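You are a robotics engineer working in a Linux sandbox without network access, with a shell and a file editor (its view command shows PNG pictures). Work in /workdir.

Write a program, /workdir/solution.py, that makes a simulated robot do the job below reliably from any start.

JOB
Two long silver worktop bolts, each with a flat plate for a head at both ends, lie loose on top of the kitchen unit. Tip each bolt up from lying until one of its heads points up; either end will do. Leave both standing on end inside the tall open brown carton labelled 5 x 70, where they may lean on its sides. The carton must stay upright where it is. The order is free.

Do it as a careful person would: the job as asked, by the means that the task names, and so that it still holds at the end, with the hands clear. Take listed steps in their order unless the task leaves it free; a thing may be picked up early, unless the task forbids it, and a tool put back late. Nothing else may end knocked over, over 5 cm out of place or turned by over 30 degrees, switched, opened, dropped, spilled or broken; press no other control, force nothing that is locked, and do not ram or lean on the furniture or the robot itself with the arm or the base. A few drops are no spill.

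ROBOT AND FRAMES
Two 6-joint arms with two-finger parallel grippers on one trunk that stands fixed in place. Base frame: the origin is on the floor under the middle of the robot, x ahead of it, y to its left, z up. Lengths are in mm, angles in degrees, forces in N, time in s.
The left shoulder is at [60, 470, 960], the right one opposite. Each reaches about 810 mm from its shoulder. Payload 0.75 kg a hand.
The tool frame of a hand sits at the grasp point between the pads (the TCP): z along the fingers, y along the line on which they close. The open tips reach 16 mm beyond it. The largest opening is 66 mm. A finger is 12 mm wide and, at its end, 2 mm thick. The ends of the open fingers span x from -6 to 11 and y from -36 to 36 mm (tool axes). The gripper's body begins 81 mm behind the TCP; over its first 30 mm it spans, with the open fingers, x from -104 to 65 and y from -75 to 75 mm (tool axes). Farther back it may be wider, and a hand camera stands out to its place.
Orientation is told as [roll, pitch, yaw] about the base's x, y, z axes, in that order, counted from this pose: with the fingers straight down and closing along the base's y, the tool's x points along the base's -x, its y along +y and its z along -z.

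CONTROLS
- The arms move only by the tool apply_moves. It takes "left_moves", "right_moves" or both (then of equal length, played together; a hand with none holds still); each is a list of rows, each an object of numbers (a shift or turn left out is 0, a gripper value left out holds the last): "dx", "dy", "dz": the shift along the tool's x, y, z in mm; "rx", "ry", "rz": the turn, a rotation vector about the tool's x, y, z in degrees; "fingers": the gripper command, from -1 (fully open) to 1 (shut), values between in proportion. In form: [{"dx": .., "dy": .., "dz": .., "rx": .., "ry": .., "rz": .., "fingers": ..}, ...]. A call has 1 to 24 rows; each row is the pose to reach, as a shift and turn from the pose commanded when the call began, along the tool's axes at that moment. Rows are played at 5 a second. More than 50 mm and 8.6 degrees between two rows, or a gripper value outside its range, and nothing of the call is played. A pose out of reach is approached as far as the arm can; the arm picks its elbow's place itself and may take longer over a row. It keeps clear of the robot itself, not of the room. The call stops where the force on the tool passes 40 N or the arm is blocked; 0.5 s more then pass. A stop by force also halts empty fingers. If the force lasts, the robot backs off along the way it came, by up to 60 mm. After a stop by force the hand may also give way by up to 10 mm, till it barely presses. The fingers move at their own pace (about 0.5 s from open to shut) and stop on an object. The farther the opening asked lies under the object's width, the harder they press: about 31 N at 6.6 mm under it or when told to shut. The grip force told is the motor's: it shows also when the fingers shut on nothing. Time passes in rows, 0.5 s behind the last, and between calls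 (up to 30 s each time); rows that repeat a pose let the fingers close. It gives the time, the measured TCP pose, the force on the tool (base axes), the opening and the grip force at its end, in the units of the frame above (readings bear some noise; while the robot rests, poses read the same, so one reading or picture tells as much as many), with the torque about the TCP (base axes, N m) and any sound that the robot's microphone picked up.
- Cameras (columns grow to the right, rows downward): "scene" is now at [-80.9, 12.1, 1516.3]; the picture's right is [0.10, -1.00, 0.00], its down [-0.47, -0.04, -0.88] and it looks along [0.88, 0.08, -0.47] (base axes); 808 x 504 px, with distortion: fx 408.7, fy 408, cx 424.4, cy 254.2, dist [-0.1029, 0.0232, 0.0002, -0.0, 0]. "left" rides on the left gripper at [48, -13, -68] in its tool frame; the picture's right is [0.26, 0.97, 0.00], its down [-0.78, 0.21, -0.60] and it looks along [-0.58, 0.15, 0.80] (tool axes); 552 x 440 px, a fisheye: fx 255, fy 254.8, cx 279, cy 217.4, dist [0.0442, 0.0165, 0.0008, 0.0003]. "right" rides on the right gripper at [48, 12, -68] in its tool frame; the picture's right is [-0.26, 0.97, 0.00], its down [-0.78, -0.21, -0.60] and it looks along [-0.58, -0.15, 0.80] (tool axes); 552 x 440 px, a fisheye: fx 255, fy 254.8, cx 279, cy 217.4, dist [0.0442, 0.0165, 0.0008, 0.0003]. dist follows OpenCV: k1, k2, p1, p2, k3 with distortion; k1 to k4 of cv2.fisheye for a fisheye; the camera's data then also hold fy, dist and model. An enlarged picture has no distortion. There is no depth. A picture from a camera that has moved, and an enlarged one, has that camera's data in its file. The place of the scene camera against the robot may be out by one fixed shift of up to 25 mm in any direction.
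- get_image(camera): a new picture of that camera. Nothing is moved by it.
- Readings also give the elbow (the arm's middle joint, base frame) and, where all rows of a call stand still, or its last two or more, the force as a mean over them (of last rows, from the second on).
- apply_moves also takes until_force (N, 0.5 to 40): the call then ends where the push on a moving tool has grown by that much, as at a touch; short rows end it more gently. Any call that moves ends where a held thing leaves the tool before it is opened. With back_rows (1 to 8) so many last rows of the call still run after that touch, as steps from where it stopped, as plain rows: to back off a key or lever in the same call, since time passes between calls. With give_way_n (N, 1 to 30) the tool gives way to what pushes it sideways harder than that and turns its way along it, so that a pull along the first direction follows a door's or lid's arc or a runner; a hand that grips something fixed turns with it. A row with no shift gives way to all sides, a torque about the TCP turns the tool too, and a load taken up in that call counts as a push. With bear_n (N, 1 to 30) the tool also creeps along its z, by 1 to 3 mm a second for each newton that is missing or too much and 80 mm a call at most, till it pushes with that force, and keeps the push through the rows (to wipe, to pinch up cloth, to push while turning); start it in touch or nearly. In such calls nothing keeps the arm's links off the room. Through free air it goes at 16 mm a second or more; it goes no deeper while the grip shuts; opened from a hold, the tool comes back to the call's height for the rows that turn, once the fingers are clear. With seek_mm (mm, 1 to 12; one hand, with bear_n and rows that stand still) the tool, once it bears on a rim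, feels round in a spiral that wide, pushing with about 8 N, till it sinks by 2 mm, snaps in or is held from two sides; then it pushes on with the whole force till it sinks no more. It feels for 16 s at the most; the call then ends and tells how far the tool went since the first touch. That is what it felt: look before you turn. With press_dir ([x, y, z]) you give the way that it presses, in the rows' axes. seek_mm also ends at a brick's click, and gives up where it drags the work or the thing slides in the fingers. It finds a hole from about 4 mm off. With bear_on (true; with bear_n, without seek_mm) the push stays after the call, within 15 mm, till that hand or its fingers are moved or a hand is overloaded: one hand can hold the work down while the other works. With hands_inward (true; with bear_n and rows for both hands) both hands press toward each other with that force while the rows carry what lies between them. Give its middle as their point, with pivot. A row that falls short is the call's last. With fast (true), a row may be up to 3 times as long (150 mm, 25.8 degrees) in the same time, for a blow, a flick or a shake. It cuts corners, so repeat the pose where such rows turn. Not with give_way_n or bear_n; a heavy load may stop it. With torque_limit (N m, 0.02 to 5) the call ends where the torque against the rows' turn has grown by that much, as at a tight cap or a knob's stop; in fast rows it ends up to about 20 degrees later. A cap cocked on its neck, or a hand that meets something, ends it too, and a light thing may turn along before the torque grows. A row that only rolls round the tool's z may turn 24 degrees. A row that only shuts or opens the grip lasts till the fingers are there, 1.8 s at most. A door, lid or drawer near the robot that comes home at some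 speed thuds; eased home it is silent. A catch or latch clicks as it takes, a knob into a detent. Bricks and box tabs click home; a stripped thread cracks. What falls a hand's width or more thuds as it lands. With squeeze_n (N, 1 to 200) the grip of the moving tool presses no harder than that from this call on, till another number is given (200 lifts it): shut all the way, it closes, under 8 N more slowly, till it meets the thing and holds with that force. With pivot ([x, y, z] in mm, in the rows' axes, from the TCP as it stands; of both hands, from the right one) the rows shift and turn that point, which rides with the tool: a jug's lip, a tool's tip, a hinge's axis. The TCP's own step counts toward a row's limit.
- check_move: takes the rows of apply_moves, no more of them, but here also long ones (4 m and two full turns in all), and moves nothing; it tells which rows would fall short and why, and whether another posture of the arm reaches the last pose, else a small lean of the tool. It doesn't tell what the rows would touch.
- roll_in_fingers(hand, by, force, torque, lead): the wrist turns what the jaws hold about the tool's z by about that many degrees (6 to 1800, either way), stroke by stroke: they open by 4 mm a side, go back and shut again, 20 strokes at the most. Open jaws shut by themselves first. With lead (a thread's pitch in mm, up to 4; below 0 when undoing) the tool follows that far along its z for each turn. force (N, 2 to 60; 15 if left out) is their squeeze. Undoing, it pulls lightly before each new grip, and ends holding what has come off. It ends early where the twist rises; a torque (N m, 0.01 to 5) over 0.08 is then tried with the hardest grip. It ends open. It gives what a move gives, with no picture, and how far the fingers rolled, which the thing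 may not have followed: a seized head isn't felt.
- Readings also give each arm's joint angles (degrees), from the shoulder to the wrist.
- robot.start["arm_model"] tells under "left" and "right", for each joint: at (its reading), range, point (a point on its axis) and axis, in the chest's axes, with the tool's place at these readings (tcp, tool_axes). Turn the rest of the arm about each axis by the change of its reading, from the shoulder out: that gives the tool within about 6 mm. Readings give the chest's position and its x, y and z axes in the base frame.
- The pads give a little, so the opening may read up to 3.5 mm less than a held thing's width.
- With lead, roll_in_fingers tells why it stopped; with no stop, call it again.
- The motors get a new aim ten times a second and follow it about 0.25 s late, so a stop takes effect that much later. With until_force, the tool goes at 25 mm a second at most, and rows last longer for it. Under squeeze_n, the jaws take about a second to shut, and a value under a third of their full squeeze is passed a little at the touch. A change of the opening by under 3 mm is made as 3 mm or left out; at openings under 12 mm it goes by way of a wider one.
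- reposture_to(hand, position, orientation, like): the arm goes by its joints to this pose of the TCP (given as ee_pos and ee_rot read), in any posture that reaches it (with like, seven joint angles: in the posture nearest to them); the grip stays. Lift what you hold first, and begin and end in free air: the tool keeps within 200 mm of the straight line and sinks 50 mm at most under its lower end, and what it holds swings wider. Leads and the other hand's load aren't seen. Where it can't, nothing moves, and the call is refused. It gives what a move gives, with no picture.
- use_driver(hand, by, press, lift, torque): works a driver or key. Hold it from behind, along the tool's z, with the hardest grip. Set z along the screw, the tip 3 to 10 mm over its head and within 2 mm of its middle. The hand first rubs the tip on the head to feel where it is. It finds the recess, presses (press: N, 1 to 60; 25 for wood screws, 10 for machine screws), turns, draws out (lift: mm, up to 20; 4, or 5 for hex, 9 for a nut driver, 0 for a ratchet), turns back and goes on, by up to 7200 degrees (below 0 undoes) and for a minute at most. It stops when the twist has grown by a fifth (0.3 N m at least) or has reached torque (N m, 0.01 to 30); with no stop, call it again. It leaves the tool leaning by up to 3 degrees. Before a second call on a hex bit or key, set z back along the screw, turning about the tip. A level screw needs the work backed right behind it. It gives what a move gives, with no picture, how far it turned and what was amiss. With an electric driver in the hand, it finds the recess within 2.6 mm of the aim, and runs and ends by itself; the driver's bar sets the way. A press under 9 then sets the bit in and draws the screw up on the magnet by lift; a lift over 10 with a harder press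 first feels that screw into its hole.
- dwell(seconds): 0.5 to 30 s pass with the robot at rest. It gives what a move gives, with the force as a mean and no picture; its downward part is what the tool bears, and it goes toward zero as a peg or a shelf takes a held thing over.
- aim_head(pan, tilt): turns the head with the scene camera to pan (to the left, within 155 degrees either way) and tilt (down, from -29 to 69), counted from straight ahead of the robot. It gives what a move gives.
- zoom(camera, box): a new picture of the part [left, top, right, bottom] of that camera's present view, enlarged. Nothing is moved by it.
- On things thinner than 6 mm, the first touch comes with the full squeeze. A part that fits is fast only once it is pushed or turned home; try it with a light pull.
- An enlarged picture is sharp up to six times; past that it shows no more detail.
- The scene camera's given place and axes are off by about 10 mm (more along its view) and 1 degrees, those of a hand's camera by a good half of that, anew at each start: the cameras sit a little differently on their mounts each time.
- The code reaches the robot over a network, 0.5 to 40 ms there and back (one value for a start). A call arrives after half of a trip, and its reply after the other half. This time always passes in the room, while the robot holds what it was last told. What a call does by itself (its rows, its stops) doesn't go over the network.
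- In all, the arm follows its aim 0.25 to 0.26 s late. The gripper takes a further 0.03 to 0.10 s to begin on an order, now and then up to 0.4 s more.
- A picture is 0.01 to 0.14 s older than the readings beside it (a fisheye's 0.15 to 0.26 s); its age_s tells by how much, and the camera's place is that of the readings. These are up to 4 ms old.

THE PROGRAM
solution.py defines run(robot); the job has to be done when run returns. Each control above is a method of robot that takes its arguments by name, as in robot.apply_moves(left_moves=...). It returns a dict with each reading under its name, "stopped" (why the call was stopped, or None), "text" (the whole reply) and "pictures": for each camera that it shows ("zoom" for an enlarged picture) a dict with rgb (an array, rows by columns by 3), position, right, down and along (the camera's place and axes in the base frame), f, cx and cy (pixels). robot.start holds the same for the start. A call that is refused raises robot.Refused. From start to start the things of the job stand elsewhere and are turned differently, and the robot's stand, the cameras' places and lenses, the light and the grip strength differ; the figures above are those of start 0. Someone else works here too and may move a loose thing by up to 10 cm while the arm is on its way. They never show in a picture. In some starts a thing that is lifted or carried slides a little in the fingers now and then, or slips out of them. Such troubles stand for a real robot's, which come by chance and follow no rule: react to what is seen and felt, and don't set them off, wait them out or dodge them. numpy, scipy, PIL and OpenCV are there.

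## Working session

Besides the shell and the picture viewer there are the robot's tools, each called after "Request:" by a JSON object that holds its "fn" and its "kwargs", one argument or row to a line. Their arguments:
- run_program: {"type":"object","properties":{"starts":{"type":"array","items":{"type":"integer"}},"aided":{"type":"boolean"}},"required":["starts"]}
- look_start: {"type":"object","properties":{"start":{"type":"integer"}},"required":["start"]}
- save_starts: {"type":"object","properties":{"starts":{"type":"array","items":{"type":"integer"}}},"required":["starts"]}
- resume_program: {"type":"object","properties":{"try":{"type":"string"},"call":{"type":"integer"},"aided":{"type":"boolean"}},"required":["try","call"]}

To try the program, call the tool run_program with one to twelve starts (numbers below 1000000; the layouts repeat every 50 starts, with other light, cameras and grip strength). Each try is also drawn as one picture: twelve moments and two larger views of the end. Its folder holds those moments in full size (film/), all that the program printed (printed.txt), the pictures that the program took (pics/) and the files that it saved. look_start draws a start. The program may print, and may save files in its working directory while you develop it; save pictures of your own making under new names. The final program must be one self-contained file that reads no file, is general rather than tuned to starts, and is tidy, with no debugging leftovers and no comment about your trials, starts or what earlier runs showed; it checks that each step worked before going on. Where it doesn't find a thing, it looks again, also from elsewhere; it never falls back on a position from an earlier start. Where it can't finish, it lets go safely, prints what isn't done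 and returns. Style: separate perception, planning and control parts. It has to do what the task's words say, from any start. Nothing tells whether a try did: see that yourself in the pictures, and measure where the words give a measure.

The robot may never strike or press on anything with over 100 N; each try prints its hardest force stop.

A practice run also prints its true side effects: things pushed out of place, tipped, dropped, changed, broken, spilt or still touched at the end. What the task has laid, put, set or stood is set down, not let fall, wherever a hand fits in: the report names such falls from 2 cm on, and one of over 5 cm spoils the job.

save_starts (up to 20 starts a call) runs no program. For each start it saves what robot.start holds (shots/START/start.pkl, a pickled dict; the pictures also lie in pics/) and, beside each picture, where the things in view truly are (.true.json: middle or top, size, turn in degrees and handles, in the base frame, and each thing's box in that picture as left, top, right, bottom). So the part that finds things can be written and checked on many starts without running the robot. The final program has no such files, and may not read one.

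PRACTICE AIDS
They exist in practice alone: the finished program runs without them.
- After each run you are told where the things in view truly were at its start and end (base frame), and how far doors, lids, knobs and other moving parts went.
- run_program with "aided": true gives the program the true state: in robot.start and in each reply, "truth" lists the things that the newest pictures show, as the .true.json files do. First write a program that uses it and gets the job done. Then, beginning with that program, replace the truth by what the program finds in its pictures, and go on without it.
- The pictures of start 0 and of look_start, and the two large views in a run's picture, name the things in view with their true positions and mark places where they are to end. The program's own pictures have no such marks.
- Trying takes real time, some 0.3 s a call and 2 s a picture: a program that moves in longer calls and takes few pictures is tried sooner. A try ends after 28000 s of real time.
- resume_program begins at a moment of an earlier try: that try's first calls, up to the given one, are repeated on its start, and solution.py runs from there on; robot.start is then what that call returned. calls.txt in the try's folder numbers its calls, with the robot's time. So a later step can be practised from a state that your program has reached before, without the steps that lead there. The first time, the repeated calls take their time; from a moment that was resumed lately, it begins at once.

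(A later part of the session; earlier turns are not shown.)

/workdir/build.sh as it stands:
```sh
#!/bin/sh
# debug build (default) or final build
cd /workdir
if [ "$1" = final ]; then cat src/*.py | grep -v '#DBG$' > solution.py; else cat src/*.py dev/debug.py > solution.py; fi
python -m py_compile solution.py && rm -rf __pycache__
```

```bash
cd /workdir; cat src/d_finders.py src/d_sight.py
```

```text
# ======================================================================================
# Perception: finding the carton and the bolts in a view
# ======================================================================================

SURE = 0.45             # the share of a thing's outline that must show for it to count as seen
LIKELY = 0.4            # the share that will do for a bolt that is looked at again and again
CLEAR = 0.68            # and the share that rules out a look-alike of the carton
LYING_SUPPORT = 42      # edge points beyond chance that make a lying bolt
STANDING_SUPPORT = 24   # and that make a bolt in the carton
SPARE_SILVER = 230      # square mm: more than a bolt's foot shows, so another bolt's head
FOOT_DOUBT = 24.0       # how far off a foot may seem to be, down in the carton


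def best_fit(shape, views, starts, spread, prior=None, pivot=(0, 0, 0)):
    """The best of several fits, or None."""
    fits = [Fit(shape, views, start, spread, prior, pivot) for start in starts]
    return max(fits, key=lambda fit: fit.support, default=None)


def guess_cartons(view):
    """Places at worktop height, within the arms' reach, whose outline is like the carton's."""
    ways = grid((300, 440, 580), range(-450, 451, 150), (910, 940, 970), range(0, 360, 15))
    seeds = make_pose(ways[:, :3], rot(ways[:, 3:] * Z))
    fits = [Fit(CARTON, [view], pose, [40, 40, 40, 1, 1, 10], reaches=(3, 2, 1.5, 1, 1))
            for pose in sweep(view, CARTON, seeds, 85, 3.5, Z, 32)]
    return [fit.pose for fit in sorted(fits, key=lambda fit: -fit.support)]


def fit_carton(view, place):
    """The upright carton near this place, however it is turned; or None.

    The flap and the wall under it look alike from either side, so both ways are tried.
    """
    sight = unit(place + 70 * Z - view.eye)
    ways = grid(range(-120, 81, 20), range(0, 360, 6))
    seeds = make_pose(place + ways[:, :1] * sight, rot(ways[:, 1:] * Z))
    fit = best_fit(CARTON, [view], sweep(view, CARTON, seeds, 90, 1.8, None, 16),
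                   [40, 40, 40, 1, 1, 10])
    if not fit:
        return None
    back_to_front = fit.pose @ make_pose(2 * FLAP_TOP[0] * Y, rot(180 * Z))
    other = refit(CARTON, [view], back_to_front, 20, 9, FLAP_TOP @ [Y, Z])
    return max((refit(CARTON, [view], way.pose, 12, 3) for way in (fit, other)),
               key=lambda fit: fit.support)


def refit(shape, views, pose, shift, turn, pivot=np.zeros(3)):
    """A thing that is within about this shift and turn of a pose. The last view is searched."""
    view, spot = views[-1], make_pose(carry(pose, pivot[None])[0])
    sight = unit(spot[:3, 3] - view.eye)
    turns = grid(*[(0, -0.7, 0.7)] * 3) * turn
    if turn > 5:
        turns = np.vstack([turns, turns[1:] / 2])
    depths = np.arange(-(shift // 10), shift // 10 + 1) * 10 * shift / max(shift, 10)
    seeds = [moved(spot, depth * sight, vector) @ inv(spot) @ pose
             for vector in turns for depth in depths]
    grain = max(0.5, 1.6 / view.scale(spot[:3, 3]))
    starts = sweep(view, shape, seeds, shift + 4, grain, None, 8, pivot)
    return best_fit(shape, views, starts + [pose], [shift / 2] * 3 + [turn / 2] * 3, pose, pivot)


def camera_fix(view, carton):
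    """What puts a view's camera where it sees the carton at its known pose; None if it doesn't."""
    fit = refit(CARTON, [view], carton, 12, 2.5, 100 * Z)
    if fit.score < CLEAR:
        fit = refit(CARTON, [view], carton, 35, 2.5, 100 * Z)
        fit = refit(CARTON, [view], fit.pose, 12, 2.5, 100 * Z)
    note("register", fit, [view], CARTON) #DBG
    return carton @ inv(fit.pose) if fit.score > 0.55 and fit.count > 50 else None


def fit_carton_from_above(views, pose):
    """The carton from close above, where its flat rim is easier to find than the whole of it."""
    rise = CARTON_HEIGHT * Z
    seeds = [pose @ make_pose(rise + depth * Z, rot(yaw * Z))
             for depth in range(-30, 31, 5) for yaw in range(-8, 9, 2)]
    fits = [refit(CARTON, views, mouth @ make_pose(-rise), 5, 6, rise)
            for mouth in sweep(views[-1], MOUTH, seeds, 45, 1.0, pose[:3, 2], 4)]
    return max(fits, key=lambda fit: fit.support, default=None)


def refit_lying_bolt(view, pose):
    """A bolt that lies within a few millimetres of this pose, either way round.

    It may dip a little, as when one of its plates hangs over an edge.
    """
    starts = [pose, end_for_end(pose)]
    turns = grid((-4, 0, 4), (-2, 0, 2)) @ [unit(np.cross(Z, pose[:3, 0])), Z]
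    for seed in starts[:2]:
        starts += sweep(view, BOLT, moved(seed, turn=turns), 6, 0.6, Z, 3)
    return best_fit(BOLT, [view], starts, [8, 8, 2, 3, 3, 4])


def fit_lying_bolts(view, centre, reach):
    """Fits of bolts that lie within reach of centre on the level plane through it, best first."""
    fits = []
    for roll, height in ((0, PLATE_HALF[2]), (90, PLATE_HALF[1])):
        middle = centre + height * Z
        seeds = [make_pose(middle, rot(yaw * Z) @ rot(roll * X)) for yaw in range(0, 180, 3)]
        above = view.from_above(middle, reach + BOLT_HALF + 15, 1.3)
        for pose in sweep(above, BOLT, seeds, reach, 1.5, Z, 6):
            fits.append(best_fit(BOLT, [view], [pose, end_for_end(pose)], [10, 10, 3, 2, 2, 4]))
    return sorted(fits, key=lambda fit: -fit.support)


def tints(view, points):
    """How light, and how yellow for that, the picture is at each of these points."""
    light, _, yellow = view.colours(view.project(points)).T
    return np.array([light, yellow / (light + 16)])


def usual_tint(view, points):
    """The middle tint of those of the points that the picture shows."""
    points = points[view.shows(points)]
    return np.median(tints(view, points), 1) if len(points) > 3 else np.full(2, np.nan)


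def wall_tint(view, carton):
    return usual_tint(view, carry(carton, MOUTH.points * 0.93 + (CARTON_HEIGHT - 6) * Z))


def spare_silver(view, carton):
    """Points, a millimetre apart, where the carton's mouth shows silver that is not veiled."""
    across = [np.arange(2 - half, half - 1) for half in CARTON_HALF]
    points = carry(carton, grid(*across, [CARTON_HEIGHT]))
    light, yellow = tints(view, points) / wall_tint(view, carton)[:, None]
    silver = view.shows(points) & (light > 1.1) & (yellow < 0.75)
    return points[binary_opening(silver.reshape(len(across[0]), -1), np.ones((3, 3))).ravel()]


def fit_upper_plates(view, carton):
    """Fits of silver plates at about the height of the carton's rim, best first."""
    tilts = [0 * Z] + [16 * level(side) for side in range(0, 360, 45)]
    seeds = [carton @ make_pose(height * Z, rot(tilt) @ rot(spin * Z) @ rot(-90 * Y))
             for height in (127, 138) for tilt in tilts for spin in range(0, 180, 7)]
    fits = [Fit(PLATE, [view], pose, [3, 3, 5, 8, 8, 4])
            for pose in sweep(view, PLATE, seeds, CARTON_HALF[0], 0.8, Z, 40)]
    face = grid([PLATE_HALF[0]], (-12, -9, -6, 6, 9, 12), (-5, 0, 5))
    wall, best = wall_tint(view, carton), []
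    for fit in sorted(fits, key=lambda fit: -fit.support):
        light, yellow = usual_tint(view, carry(fit.pose, face))
        if (light > 1.1 * wall[0] and yellow < 0.9 * wall[1]
                and sum(gap(fit.pose, other.pose)[0] < 12 for other in best) < 2):
            best.append(fit)
    return best


def stands_in(carton, bolt):
    """Whether a bolt is within the carton's walls, with its foot down by the floor."""
    corners = carry(inv(carton) @ bolt, BOLT.corners)
    within = (np.abs(corners[:, :2]) < CARTON_HALF + 7).all()
    return within and -11 < corners[:, 2].min() < LEDGE_HEIGHT + 10


def fit_standing_bolt(view, carton, known):
    """The best fit of a bolt on end in the carton, or None. Its upper plate is found first.

    Its foot may be hidden, so it is taken to be one of the known feet unless it shows elsewhere.
    """
    def worth(fit):
        misses = [np.linalg.norm(foot_of(fit.pose) - foot) for foot in known]
        return fit.support - 1.2 * min([FOOT_DOUBT, *misses])

    feet = np.vstack([*known, carry(carton, grid(range(-30, 31, 5), range(-20, 21, 5), [0]))])
    fits = []
    for plate in fit_upper_plates(view, carton)[:5]:
        top, ups = plate.pose[:3, 3], unit(plate.pose[:3, 3] - feet)
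        thirds = unit(np.cross(ups, plate.pose[:3, 1]))
        tops = make_pose(top, np.stack([ups, np.cross(thirds, ups), thirds], -1))
        for end, turn in ((1, 0), (-1, 180)):
            pivot = PLATE_X[end] * X
            seeds = tops @ make_pose(axes=rot(turn * Z)) @ make_pose(-pivot)
            starts = [*seeds[:len(known)], *sweep(view, BOLT, seeds, 1, 0.8, Z, 4, pivot)]
            fits += [Fit(BOLT, [view], pose, [2, 2, 3, 3, 3, 3], None, pivot) for pose in starts]
    fits = [fit for fit in fits if fit.support >= STANDING_SUPPORT and stands_in(carton, fit.pose)]
    return max(fits, key=worth, default=None)


def put_on_floor(bolt, eye, carton, known):
    """A standing bolt's pose from one view, put right by the floor and by the known feet.

    A picture from above tells the top's place well, but hardly the foot's or the height.
    """
    sight, sinking = bolt[:3, 3] - eye, carton[2, 3] + CARD - foot_of(bolt)[2]
    bolt = moved(bolt, sight / sight[2] * sinking)
    miss = min((foot - foot_of(bolt) for foot in known), key=np.linalg.norm, default=np.zeros(3))
    turn = np.degrees(np.cross(miss, Z) / BOLT.length) * 0.75 * (np.linalg.norm(miss) < FOOT_DOUBT)
    return turned_about_stub(bolt, np.sign(bolt[2, 0]), turn)


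def standing_bolts(view, carton, most, known):
    """The poses of up to so many bolts in the carton, from a view into it and the known feet.

    A bolt that leans under another shows too few edges. Its head is then told by its colour.
    """
    found = []
    while len(found) < most:
        fit = fit_standing_bolt(view, carton, known)
        note("standing", fit, [view], BOLT) #DBG
        if fit: print("    support", round(fit.support), "foot", round(lowest(BOLT, fit.pose) - carton[2, 3], 1)) #DBG
        if not fit:
            silver = spare_silver(view, carton)
            print("    support by silver", len(silver)) #DBG
            if found and len(silver) > SPARE_SILVER:
                found.append(make_pose(silver.mean(0) - PLATE_X[1] * Z, found[0][:3, :3]))
            break
        view.veil(BOLT, fit.pose)
        found.append(put_on_floor(fit.pose, view.eye, carton, known))
        truth_check(carton, found[-1]) #DBG
    return found


def fit_camera_mount(view):
    """Where a hand's camera truly sits in the tool frame, from its view of the open fingers.

    One fingertip alone fits anywhere along its line of sight, so both lines are searched.
    """
    tips, spread = fingertips_shape(FULL_OPENING), [5, 5, 5, 0.5, 0.5, 0.5]
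    seeds = [make_pose(depth * view.pose[:3, 2]) for depth in range(-18, 19, 3)]
    pose = best_fit(tips, [view], sweep(view, tips, seeds, 16, 0.5), spread, np.eye(4)).pose
    sights = [unit(carry(pose, tip)[:4].mean(0) - view.eye) for tip in tips.solids]
    starts = [moved(pose, depth * sight) for sight in sights for depth in range(-12, 13, 2)]
    fit = best_fit(tips, [view], starts, spread, np.eye(4))
    print("mount", round(fit.score, 2), fit.pose[:3, 3]) #DBG
    return inv(fit.pose) @ view.pose


def fit_held_bolt(views, held, end):
    """A bolt between the fingers (tool frame), which square it up; it may have slid or swung."""
    stub = stub_middle(end)
    pinch = make_pose(carry(held, stub[None])[0] * [1, 0, 1])
    rod = unit(held[:3, 0] * [1, 0, 1])
    axes = rot(np.degrees(np.cross(held[:3, 0], rod))) @ held[:3, :3]
    sight = unit(pinch[:3, 3] - views[-1].eye)

    def seed(swing=0, roll=0, depth=0):
        turned = make_pose(axes=axes @ rot(roll * X))
        return moved(pinch, depth * sight, swing * Y) @ turned @ make_pose(-stub)

    def fit(swings, rolls, turns):
        seeds = itertools.starmap(seed, itertools.product(swings, rolls, (-3, 0, 3)))
        starts = [seed()] + sweep(views[-1], BOLT, seeds, 8, 0.5, None, 8, stub)
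        return best_fit(BOLT, views, starts, [3, 0.7, 2.5, *turns], seed(), stub)

    firm = fit([0], range(-10, 11, 5), (5, 0.3, 2))
    loose = fit(range(-35, 36, 5), range(-45, 46, 9), (25, 20, 12))
    return loose if loose.support > firm.support + 20 and loose.score > 0.58 else firm


# ======================================================================================
# Perception: working the cameras
# ======================================================================================

HEAD_TILT = 36.0
HEAD_RADIUS = 119.0     # the head's camera sits so far off its axis, so panning shifts it
STANDPOINTS = (0, -40, 40)      # pans, counted from the carton

Doubt = namedtuple("Doubt", "shift turns least_views", defaults=(0,))     # about a held bolt


class Cameras:
    """Takes pictures and finds things in them.

    All places are told as the scene camera sees them with the head turned to the carton.
    """

    def __init__(self, robot, arms):
        self.robot, self.arms = robot, arms
        self.pan, self.anchored = 0.0, False
        self.turned, self.wide = None, {}
        self.lenses, self.mounts = {}, {}
        for arm in arms:
            lens = View(robot.start["pictures"][arm.side])
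            lens.pose = self.mounts[arm] = inv(arm.reading) @ lens.pose
            lens.pose = fit_camera_mount(lens)
            lens.blockers = [(Shape(finger_corners(FULL_OPENING)), np.eye(4), 1.0)]
            self.lenses[arm] = lens

    def zoom(self, camera, wide, points, border):
        """An enlarged view round some points, which the wide view tells where to find."""
        pixels, pad = wide.project(points), border * wide.scale(points.mean(0))
        box = np.r_[np.clip(pixels.min(0) - pad, 0, wide.size - 40),
                    np.clip(pixels.max(0) + pad, 40, wide.size)]
        return View(self.robot.zoom(camera=camera, box=[int(v) for v in box])["pictures"]["zoom"])

    def scene(self, aside=0.0, points=None, border=25.0):
        """The scene camera's view, whole or round some points, with the head turned aside."""
        pan = self.pan + aside
        reply = (self.robot.dwell(seconds=0.5) if pan == self.turned
                 else self.robot.aim_head(pan=pan, tilt=HEAD_TILT))
        self.turned = pan
        for arm in self.arms:
            arm.note(reply)
        if points is None or pan not in self.wide:
            self.wide[pan] = View(self.robot.get_image(camera="scene")["pictures"]["scene"])
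        view = self.wide[pan]
        if points is not None:
            view = self.zoom("scene", view, points, border)
        view.blockers = [(shape, pose, 1.0) for arm in self.arms for shape, pose in arm.body()]
        return view

    @property
    def head_eyes(self):
        """Where the scene camera is at each of its standpoints."""
        swings = level(self.pan + np.array(STANDPOINTS)) - level(self.pan)
        return self.wide[self.pan].eye + HEAD_RADIUS * swings

    def hand(self, arm, points=None, border=0.0, others=()):
        """A hand camera's whole view, or the part round some points, all in the tool frame."""
        lens = self.lenses[arm]
        if points is None:
            view = View(self.robot.get_image(camera=arm.side)["pictures"][arm.side])
            arm.reading = view.pose @ inv(self.mounts[arm])
        else:
            view = self.zoom(arm.side, lens, points, border)
        view.reframe(lens.pose @ inv(arm.reading @ self.mounts[arm]))
        view.blockers = [(Shape(finger_corners(arm.opening)), np.eye(4), 1.0)]
        view.blockers += [(shape, inv(arm.pose) @ pose, 2.0) for shape, pose in others]
        return view

    def carton_near(self, pose):
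        """The carton's pose, if it stands near this one, however turned; else None."""
        for _ in range(2):
            view = self.scene(0, carry(pose, CARTON.corners), 70)
            fit = fit_carton(view, pose[:3, 3])
            note("carton", fit, [view], CARTON) #DBG
            if not fit or fit.score < SURE:
                return None
            pose = upright(fit.pose)
        return self.carton_still_at(pose)

    def carton_still_at(self, pose):
        """The carton's pose, if it is within a little of this one; else None."""
        view = self.scene(0, carry(pose, CARTON.corners), 40)
        fit = refit(CARTON, [view], pose, 20, 4)
        note("carton again", fit, [view], CARTON, pose) #DBG
        return upright(fit.pose) if fit.score > CLEAR and fit.count > 80 else None

    def find_carton(self):
        """Look for the carton all over, from several standpoints."""
        for aside in STANDPOINTS:
            for guess in guess_cartons(self.scene(aside))[:3]:
                if not self.anchored:
                    self.pan = round(heading(guess[:3, 3] - self.wide[self.turned].eye))
                pose = self.carton_near(guess)
                if pose is not None:
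                    self.anchored = True
                    return pose
        raise Setback("the carton is not to be seen")

    def unit_top(self, carton, points, border, aside=0.0, fix=np.eye(4)):
        """The scene camera's view round some points on the unit, its camera put right by fix."""
        view = self.scene(aside, carry(inv(fix), points), border)
        view.pose = fix @ view.pose
        view.blockers.append((CARTON, carton, 2.0))
        return view

    def lying_bolt_at(self, pose, carton, aside=0.0, fix=np.eye(4)):
        """The pose of a lying bolt, if a close look shows it at about this one; else None."""
        view = self.unit_top(carton, carry(pose, BOLT.corners), 25, aside, fix)
        fit = refit_lying_bolt(view, pose)
        note("lying", fit, [view], BOLT) #DBG
        if fit.support < LYING_SUPPORT:
            return None
        roll = 90 * round(np.degrees(np.arctan2(fit.pose[2, 1], fit.pose[2, 2])) / 90)
        return make_pose(fit.pose[:3, 3], rot(heading(fit.pose[:3, 0]) * Z) @ rot(roll * X))

    def bolt_has_gone(self, pose, carton):
        """Whether the place of a lying bolt is in sight, and the bolt no longer there."""
        view = self.unit_top(carton, carry(pose, BOLT.corners), 25)
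        fit = refit_lying_bolt(view, pose)
        note("still lying", fit, [view], BOLT) #DBG
        return fit.count > 80 and fit.score < SURE

    def find_lying_bolts(self, carton, known, wanted):
        """Look where bolts were known to lie; for those still wanted, search the unit's top."""
        found = [self.lying_bolt_at(pose, carton) for pose in known]
        found = [pose for pose in found if pose is not None]
        for aside in STANDPOINTS:
            if len(found) >= wanted:
                break
            fix = np.eye(4)
            if aside:
                fix = camera_fix(self.scene(aside, carry(carton, CARTON.corners)), carton)
            for along in () if fix is None else (200, -200, 0, 440, -440):
                if len(found) < wanted:
                    found += self.search(carton[:3, 3] + along * Y, found, carton, aside, fix)
        return found

    def search(self, centre, found, carton, aside, fix):
        """A list of the one bolt, or none, that lies round centre and has not been found yet."""
        patch = centre + box_corners([-150, -200, 0], [150, 200, 0])
        view = self.unit_top(carton, patch, 10, aside, fix)
        looked = list(found)
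        for fit in fit_lying_bolts(view, centre, 140)[:4]:
            if fit.score > CHANCE + 0.05 and all(gap(fit.pose, pose)[0] > 18 for pose in looked):
                looked.append(fit.pose)
                pose = self.lying_bolt_at(fit.pose, carton, aside, fix)
                if pose is not None and all(gap(pose, other)[0] > 12 for other in found):
                    return [pose]
        return []

    def bolt_before_hand(self, arm, bolt, end, shift, turn, others=()):
        """Put the arm's pose right by where its camera sees a bolt that it is about to take."""
        views = [self.hand(arm, others=others)]
        expected = inv(arm.pose) @ bolt
        span = np.outer([end, -end if shift > 10 else -0.1 * end], BOLT_HALF * X)
        views.append(self.hand(arm, carry(expected, span), 18 + shift, others))
        fit = refit(BOLT, views, expected, shift, turn, PLATE_X[end] * X)
        if shift > 10:
            fit = refit(BOLT, views, fit.pose, 20, 5, PLATE_X[end] * X)
        note("before hand", fit, views, BOLT, expected) #DBG
        if fit.score < LIKELY:
            raise Setback("the bolt is not where it was")
        arm.correct(bolt @ inv(fit.pose))

    def bolt_in_hand(self, arm, held, end, others=()):
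        """The pose of the held bolt in the tool frame."""
        near_half = carry(held, np.outer([end, 0], BOLT_HALF * X))
        views = [self.hand(arm, others=others), self.hand(arm, near_half, 22, others)]
        fit = fit_held_bolt(views, held, end)
        note("in hand", fit, views, BOLT, held) #DBG
        if fit.score < SURE:
            raise Setback("the bolt is not to be seen in the hand")
        return fit.pose

    def carton_before_hand(self, arm, carton, others):
        """Put the arm's pose right by where its camera sees the carton, from the side."""
        views = [self.hand(arm, others=others)]
        expected = inv(arm.pose) @ carton
        views.append(self.hand(arm, carry(expected, CARTON.corners), 60, others))
        fit = refit(CARTON, views, expected, 59, 5, 100 * Z)
        fit = refit(CARTON, views, fit.pose, 12, 5, 100 * Z)
        note("carton before hand", fit, views, CARTON, expected) #DBG
        if fit.score < SURE:
            raise Setback("the carton is not to be seen from the other hand")
        arm.correct(carton @ inv(fit.pose))

    def bolt_over_carton(self, arm, held, end, carton, doubt, watcher=None):
        """The pose of a held bolt against the carton, or None if it doesn't show well enough.

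        It is seen from the head's standpoints and by the watching hand, if there is one.
        """
        shift, turns, least_views = doubt
        bolt = arm.pose @ held
        points = np.vstack([carry(bolt, BOLT.corners), carry(carton, CARTON.corners)])
        looks = [self.scene(aside, points, 18 + shift) for aside in STANDPOINTS[::-1]]
        if watcher:
            before_hand = carry(inv(watcher.pose), points)
            looks.append(self.hand(watcher, before_hand, 12 + shift, arm.body()))
            looks[-1].reframe(watcher.pose)
        views = []
        for view in looks:
            fix = camera_fix(view, carton)
            if fix is not None:
                view.pose = fix @ view.pose
                view.blockers.append((CARTON, carton, 1.0))
                views.append(view)
        if not views:
            raise Setback("the carton is not to be seen where it was")
        shown = {view: view.shows(view.outline(BOLT, bolt)[0]).sum() for view in views}
        print("   shown", [int(n) for n in shown.values()]) #DBG
        if sum(count > 40 for count in shown.values()) < least_views:
            return None
        views.sort(key=shown.get)
        fit = max((refit(BOLT, views, bolt, shift, turn, PLATE_X[end] * X) for turn in turns),
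                  key=lambda fit: fit.support)
        note("stereo", fit, views, BOLT, bolt) #DBG
        return fit.pose if fit.score > SURE and fit.count > 60 else None

    def bolts_in_carton(self, arm, carton, most, expected):
        """The poses of the bolts that stand in the carton, as a hand's camera sees from above."""
        views = [self.hand(arm)]
        fit = fit_carton_from_above(views, inv(arm.pose) @ carton)
        note("peek", fit, views, CARTON, inv(arm.pose) @ carton) #DBG
        if not fit or fit.score < SURE:
            raise Setback("the carton is not to be seen from above")
        mouth = box_corners([*-CARTON_HALF, CARTON_HEIGHT], [*CARTON_HALF, BOLT_HALF * 2])
        views.append(self.hand(arm, carry(fit.pose, mouth), 4))
        fit = Fit(CARTON, views, fit.pose, [2, 2, 2, 1, 1, 1], pivot=CARTON_HEIGHT * Z)
        arm.correct(carton @ inv(fit.pose))
        views[-1].reframe(arm.pose)
        view = views[-1].from_above(carton[:3, 3] + 135 * Z, 55, 4.5)
        view.blockers.append((CARTON, carton, 0.5))
        return standing_bolts(view, carton, most, [foot_of(bolt) for bolt in expected])
```

```bash
cd /workdir; ./build.sh
```

```text
(no output)
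```

Request:
{"fn": "run_program", "kwargs": {
  "starts": [211,222,223,224,225,226,227,228,229,261,267,270],
  "aided": true
}}

```text
start 211: the program ran to its end; ended at 357 s after 209 calls; force stops 0; side effects: none; picture: runs/029_start211/film.png
truly, at the start (base frame, mm): worktop bolt middle [380.0, -382.0, 953.0], turned -86.0 degrees; open box of five by seventy screws middle [391.0, -232.0, 1047.0], turned 143.0 degrees; worktop bolt middle [401.0, -24.0, 953.0], turned 74.0 degrees; brass screw middle [370.0, -515.0, 949.0], turned -90.0 degrees; hob unit top drawer middle [467.0, 642.0, 817.0], slid to 0.0 (shut 0.0, open 400.0)
truly, at the end (base frame, mm): worktop bolt middle [379.0, -211.0, 1021.0], turned 98.0 degrees; open box of five by seventy screws middle [391.0, -232.0, 1047.0], turned 143.0 degrees; worktop bolt middle [394.0, -222.0, 1021.0], turned 113.0 degrees; brass screw middle [370.0, -515.0, 949.0], turned -90.0 degrees; hob unit top drawer middle [467.0, 642.0, 817.0], slid to 0.0 (shut 0.0, open 400.0)
truly, parts that move: hob unit top drawer slides from 0 (shut) to 400 (open) mm: 0 at the start, 0 to 0 on the way, 0 at the end; east base cupboard right door turns from 0 (shut) to 100 (open) degrees: 0 at the start, 0 to 0 on the way, 0 at the end; east base cupboard left door turns from 0 (shut) to 100 (open) degrees: 0 at the start, 0 to 0 on the way, 0 at the end
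t89 Setback: the bolt has slid in the fingers.
t357 Both bolts stand in the carton.

start 222: the program ran to its end; ended at 463 s after 250 calls; force stops 0; side effects: none; picture: runs/029_start222/film.png
truly, at the start (base frame, mm): worktop bolt middle [393.0, -107.0, 953.0], turned -121.0 degrees; open box of five by seventy screws middle [399.0, 28.0, 1047.0], turned -4.0 degrees; worktop bolt middle [378.0, 183.0, 953.0], turned -106.0 degrees; brass screw middle [370.0, -322.0, 949.0], turned -90.0 degrees
truly, at the end (base frame, mm): worktop bolt middle [416.0, 13.0, 1021.0], turned -63.0 degrees; open box of five by seventy screws middle [399.0, 28.0, 1047.0], turned -3.0 degrees; worktop bolt middle [373.0, 18.0, 1021.0], turned 52.0 degrees; brass screw middle [370.0, -322.0, 949.0], turned -90.0 degrees
truly, parts that move: east base cupboard right door turns from 0 (shut) to 100 (open) degrees: 0 at the start, 0 to 0 on the way, 0 at the end; east base cupboard left door turns from 0 (shut) to 100 (open) degrees: 0 at the start, 0 to 0 on the way, 0 at the end
t214 Setback: the held bolt is not to be seen over the carton.
t271 Setback: the held bolt is not to be seen over the carton.
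t328 Setback: the held bolt is not to be seen over the carton.
t463 Both bolts stand in the carton.

start 223: the program ran to its end; ended at 451 s after 247 calls; force stops 0; side effects: none; picture: runs/029_start223/film.png
truly, at the start (base frame, mm): worktop bolt middle [405.0, -221.0, 953.0], turned 85.0 degrees; open box of five by seventy screws middle [385.0, -9.0, 1047.0], turned -121.0 degrees; worktop bolt middle [356.0, 165.0, 953.0], turned 84.0 degrees; brass screw middle [370.0, -340.0, 949.0], turned -90.0 degrees
truly, at the end (base frame, mm): worktop bolt middle [390.0, 11.0, 1021.0], turned -64.0 degrees; open box of five by seventy screws middle [385.0, -9.0, 1047.0], turned -121.0 degrees; worktop bolt middle [369.0, -14.0, 1021.0], turned 111.0 degrees; brass screw middle [370.0, -340.0, 949.0], turned -90.0 degrees
truly, parts that move: east base cupboard right door turns from 0 (shut) to 100 (open) degrees: 0 at the start, 0 to 0 on the way, 0 at the end; east base cupboard left door turns from 0 (shut) to 100 (open) degrees: 0 at the start, 0 to 0 on the way, 0 at the end
t215 Setback: the bolt is not to be seen in the hand.
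t245 Setback: the bolt is not to be seen in the hand.
t263 Setback: the bolt is not to be seen in the hand.
t283 Setback: the bolt is not to be seen in the hand.
t312 Setback: the bolt had to be laid down again.
t450 Both bolts stand in the carton.

start 224: the program ran to its end; ended at 326 s after 203 calls; force stops 0; side effects: none; picture: runs/029_start224/film.png
truly, at the start (base frame, mm): worktop bolt middle [391.0, -323.0, 953.0], turned -66.0 degrees; open box of five by seventy screws middle [392.0, -176.0, 1047.0], turned 30.0 degrees; worktop bolt middle [360.0, 18.0, 953.0], turned -68.0 degrees; brass screw middle [370.0, -519.0, 949.0], turned -90.0 degrees; hob unit top drawer middle [467.0, 642.0, 817.0], slid to 0.0 (shut 0.0, open 400.0)
truly, at the end (base frame, mm): worktop bolt middle [415.0, -174.0, 1021.0], turned -23.0 degrees; open box of five by seventy screws middle [392.0, -177.0, 1047.0], turned 30.0 degrees; worktop bolt middle [382.0, -192.0, 1021.0], turned -107.0 degrees; brass screw middle [370.0, -519.0, 949.0], turned -90.0 degrees; hob unit top drawer middle [467.0, 642.0, 817.0], slid to 0.0 (shut 0.0, open 400.0)
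truly, parts that move: hob unit top drawer slides from 0 (shut) to 400 (open) mm: 0 at the start, 0 to 0 on the way, 0 at the end; east base cupboard right door turns from 0 (shut) to 100 (open) degrees: 0 at the start, 0 to 0 on the way, 0 at the end; east base cupboard left door turns from 0 (shut) to 100 (open) degrees: 0 at the start, 0 to 0 on the way, 0 at the end
t326 Both bolts stand in the carton.

start 225: the program ran to its end; ended at 304 s after 175 calls; force stops 0; side effects: none; picture: runs/029_start225/film.png
truly, at the start (base frame, mm): worktop bolt middle [340.0, -184.0, 953.0], turned -87.0 degrees; open box of five by seventy screws middle [386.0, 10.0, 1047.0], turned -25.0 degrees; worktop bolt middle [379.0, 166.0, 953.0], turned 37.0 degrees; brass screw middle [370.0, -317.0, 949.0], turned -90.0 degrees; hob unit top drawer middle [467.0, 642.0, 817.0], slid to 0.0 (shut 0.0, open 400.0)
truly, at the end (base frame, mm): worktop bolt middle [397.0, -15.0, 1021.0], turned -93.0 degrees; open box of five by seventy screws middle [386.0, 10.0, 1047.0], turned -25.0 degrees; worktop bolt middle [361.0, 8.0, 1021.0], turned -174.0 degrees; brass screw middle [370.0, -317.0, 949.0], turned -90.0 degrees; hob unit top drawer middle [467.0, 642.0, 817.0], slid to 0.0 (shut 0.0, open 400.0)
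truly, parts that move: hob unit top drawer slides from 0 (shut) to 400 (open) mm: 0 at the start, 0 to 0 on the way, 0 at the end; east base cupboard right door turns from 0 (shut) to 100 (open) degrees: 0 at the start, 0 to 0 on the way, 0 at the end
t304 Both bolts stand in the carton.

start 226: the program ran to its end; ended at 330 s after 192 calls; force stops 0; side effects: none; picture: runs/029_start226/film.png
truly, at the start (base frame, mm): worktop bolt middle [447.0, -127.0, 953.0], turned -99.0 degrees; open box of five by seventy screws middle [409.0, 21.0, 1048.0], turned 174.0 degrees; worktop bolt middle [438.0, 149.0, 953.0], turned 80.0 degrees; brass screw middle [420.0, -326.0, 949.0], turned -90.0 degrees
truly, at the end (base frame, mm): worktop bolt middle [417.0, 35.0, 1020.0], turned 165.0 degrees; open box of five by seventy screws middle [409.0, 21.0, 1048.0], turned 174.0 degrees; worktop bolt middle [425.0, 14.0, 1021.0], turned -61.0 degrees; brass screw middle [420.0, -326.0, 949.0], turned -90.0 degrees
truly, parts that move: east base cupboard left door turns from 0 (shut) to 100 (open) degrees: 0 at the start, 0 to 0 on the way, 0 at the end; east base cupboard right door turns from 0 (shut) to 100 (open) degrees: 0 at the start, 0 to 0 on the way, 0 at the end
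t330 Both bolts stand in the carton.

start 227: the program ran to its end; ended at 354 s after 210 calls; force stops 0; side effects: none; picture: runs/029_start227/film.png
truly, at the start (base frame, mm): worktop bolt middle [452.0, -351.0, 953.0], turned -97.0 degrees; open box of five by seventy screws middle [442.0, -183.0, 1047.0], turned -154.0 degrees; worktop bolt middle [412.0, 37.0, 953.0], turned -60.0 degrees; brass screw middle [420.0, -529.0, 949.0], turned -90.0 degrees; hob unit top drawer middle [517.0, 642.0, 817.0], slid to 0.0 (shut 0.0, open 400.0)
truly, at the end (base frame, mm): worktop bolt middle [416.0, -185.0, 1021.0], turned 152.0 degrees; open box of five by seventy screws middle [442.0, -183.0, 1047.0], turned -154.0 degrees; worktop bolt middle [452.0, -166.0, 1021.0], turned 114.0 degrees; brass screw middle [420.0, -529.0, 949.0], turned -90.0 degrees; hob unit top drawer middle [517.0, 642.0, 817.0], slid to 0.0 (shut 0.0, open 400.0)
truly, parts that move: hob unit top drawer slides from 0 (shut) to 400 (open) mm: 0 at the start, 0 to 0 on the way, 0 at the end; east base cupboard right door turns from 0 (shut) to 100 (open) degrees: 0 at the start, 0 to 0 on the way, 0 at the end; east base cupboard left door turns from 0 (shut) to 100 (open) degrees: 0 at the start, 0 to 0 on the way, 0 at the end
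t44 Setback: the bolt is not where it was.
t354 Both bolts stand in the carton.

start 228: the program ran to its end; ended at 312 s after 174 calls; force stops 0; side effects: none; picture: runs/029_start228/film.png
truly, at the start (base frame, mm): worktop bolt middle [525.0, -162.0, 953.0], turned -127.0 degrees; open box of five by seventy screws middle [513.0, 8.0, 1048.0], turned -83.0 degrees; worktop bolt middle [538.0, 235.0, 953.0], turned -119.0 degrees; brass screw middle [520.0, -331.0, 949.0], turned -90.0 degrees
truly, at the end (base frame, mm): worktop bolt middle [502.0, 24.0, 1021.0], turned 149.0 degrees; open box of five by seventy screws middle [513.0, 8.0, 1048.0], turned -83.0 degrees; worktop bolt middle [503.0, -20.0, 1022.0], turned -91.0 degrees; brass screw middle [520.0, -331.0, 949.0], turned -90.0 degrees
truly, parts that move: east base cupboard right door turns from 0 (shut) to 100 (open) degrees: 0 at the start, 0 to 0 on the way, 0 at the end; east base cupboard left door turns from 0 (shut) to 100 (open) degrees: 0 at the start, 0 to 0 on the way, 0 at the end
t312 Both bolts stand in the carton.

start 229: the program ran to its end; ended at 325 s after 197 calls; force stops 0; side effects: none; picture: runs/029_start229/film.png
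truly, at the start (base frame, mm): worktop bolt middle [383.0, -322.0, 953.0], turned -132.0 degrees; open box of five by seventy screws middle [371.0, -152.0, 1047.0], turned 97.0 degrees; worktop bolt middle [369.0, -8.0, 953.0], turned -65.0 degrees; brass screw middle [370.0, -523.0, 949.0], turned -90.0 degrees; hob unit top drawer middle [467.0, 592.0, 817.0], slid to 0.0 (shut 0.0, open 400.0)
truly, at the end (base frame, mm): worktop bolt middle [384.0, -175.0, 1021.0], turned -33.0 degrees; open box of five by seventy screws middle [371.0, -153.0, 1047.0], turned 97.0 degrees; worktop bolt middle [380.0, -127.0, 1022.0], turned -82.0 degrees; brass screw middle [370.0, -523.0, 949.0], turned -90.0 degrees; hob unit top drawer middle [467.0, 592.0, 817.0], slid to 0.0 (shut 0.0, open 400.0)
truly, parts that move: hob unit top drawer slides from 0 (shut) to 400 (open) mm: 0 at the start, 0 to 0 on the way, 0 at the end; east base cupboard right door turns from 0 (shut) to 100 (open) degrees: 0 at the start, 0 to 0 on the way, 0 at the end; east base cupboard left door turns from 0 (shut) to 100 (open) degrees: 0 at the start, 0 to 0 on the way, 0 at the end
t44 Setback: the bolt is not where it was.
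t325 Both bolts stand in the carton.

start 261: the program ran to its end; ended at 277 s after 164 calls; force stops 0; side effects: none; picture: runs/029_start261/film.png
truly, at the start (base frame, mm): worktop bolt middle [380.0, -382.0, 953.0], turned -86.0 degrees; open box of five by seventy screws middle [391.0, -232.0, 1047.0], turned 143.0 degrees; worktop bolt middle [401.0, -24.0, 953.0], turned 74.0 degrees; brass screw middle [370.0, -515.0, 949.0], turned -90.0 degrees; hob unit top drawer middle [467.0, 642.0, 817.0], slid to 0.0 (shut 0.0, open 400.0)
truly, at the end (base frame, mm): worktop bolt middle [397.0, -228.0, 1019.0], turned 2.0 degrees; open box of five by seventy screws middle [391.0, -232.0, 1047.0], turned 143.0 degrees; worktop bolt middle [411.0, -233.0, 1020.0], turned -16.0 degrees; brass screw middle [370.0, -515.0, 949.0], turned -90.0 degrees; hob unit top drawer middle [467.0, 642.0, 817.0], slid to 0.0 (shut 0.0, open 400.0)
truly, parts that move: hob unit top drawer slides from 0 (shut) to 400 (open) mm: 0 at the start, 0 to 0 on the way, 0 at the end; east base cupboard right door turns from 0 (shut) to 100 (open) degrees: 0 at the start, 0 to 0 on the way, 0 at the end; east base cupboard left door turns from 0 (shut) to 100 (open) degrees: 0 at the start, 0 to 0 on the way, 0 at the end
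t277 Both bolts stand in the carton.

start 267: the program ran to its end; ended at 324 s after 201 calls; force stops 0; side effects: none; picture: runs/029_start267/film.png
truly, at the start (base frame, mm): worktop bolt middle [369.0, -414.0, 953.0], turned 94.0 degrees; open box of five by seventy screws middle [373.0, -200.0, 1047.0], turned 179.0 degrees; worktop bolt middle [363.0, -72.0, 954.0], turned 121.0 degrees; brass screw middle [370.0, -552.0, 949.0], turned -90.0 degrees; hob unit top drawer middle [467.0, 592.0, 817.0], slid to 0.0 (shut 0.0, open 400.0)
truly, at the end (base frame, mm): worktop bolt middle [351.0, -192.0, 1021.0], turned -50.0 degrees; open box of five by seventy screws middle [373.0, -200.0, 1047.0], turned 179.0 degrees; worktop bolt middle [379.0, -195.0, 1015.0], turned 130.0 degrees; brass screw middle [370.0, -552.0, 949.0], turned -90.0 degrees; hob unit top drawer middle [467.0, 592.0, 817.0], slid to 0.0 (shut 0.0, open 400.0)
truly, parts that move: hob unit top drawer slides from 0 (shut) to 400 (open) mm: 0 at the start, 0 to 0 on the way, 0 at the end; east base cupboard right door turns from 0 (shut) to 100 (open) degrees: 0 at the start, 0 to 0 on the way, 0 at the end; east base cupboard left door turns from 0 (shut) to 100 (open) degrees: 0 at the start, 0 to 0 on the way, 0 at the end
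t54 Setback: the right arm stopped short: stopped in row 5 (right hand): the held thing left the tool; the command
t324 Both bolts stand in the carton.

start 270: the program ran to its end; ended at 343 s after 195 calls; force stops 0; side effects: none; picture: runs/029_start270/film.png
truly, at the start (base frame, mm): worktop bolt middle [406.0, -217.0, 954.0], turned 111.0 degrees; open box of five by seventy screws middle [449.0, -41.0, 1047.0], turned -103.0 degrees; worktop bolt middle [438.0, 195.0, 953.0], turned -117.0 degrees; brass screw middle [420.0, -383.0, 949.0], turned -90.0 degrees
truly, at the end (base frame, mm): worktop bolt middle [445.0, -38.0, 1012.0], turned -79.0 degrees; open box of five by seventy screws middle [449.0, -39.0, 1047.0], turned -105.0 degrees; worktop bolt middle [430.0, -17.0, 1025.0], turned -14.0 degrees; brass screw middle [420.0, -383.0, 949.0], turned -90.0 degrees
truly, parts that move: east base cupboard right door turns from 0 (shut) to 100 (open) degrees: 0 at the start, 0 to 0 on the way, 0 at the end; east base cupboard left door turns from 0 (shut) to 100 (open) degrees: 0 at the start, 0 to 0 on the way, 0 at the end
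t108 Setback: the held bolt is not to be seen over the carton.
t343 Both bolts stand in the carton.
```

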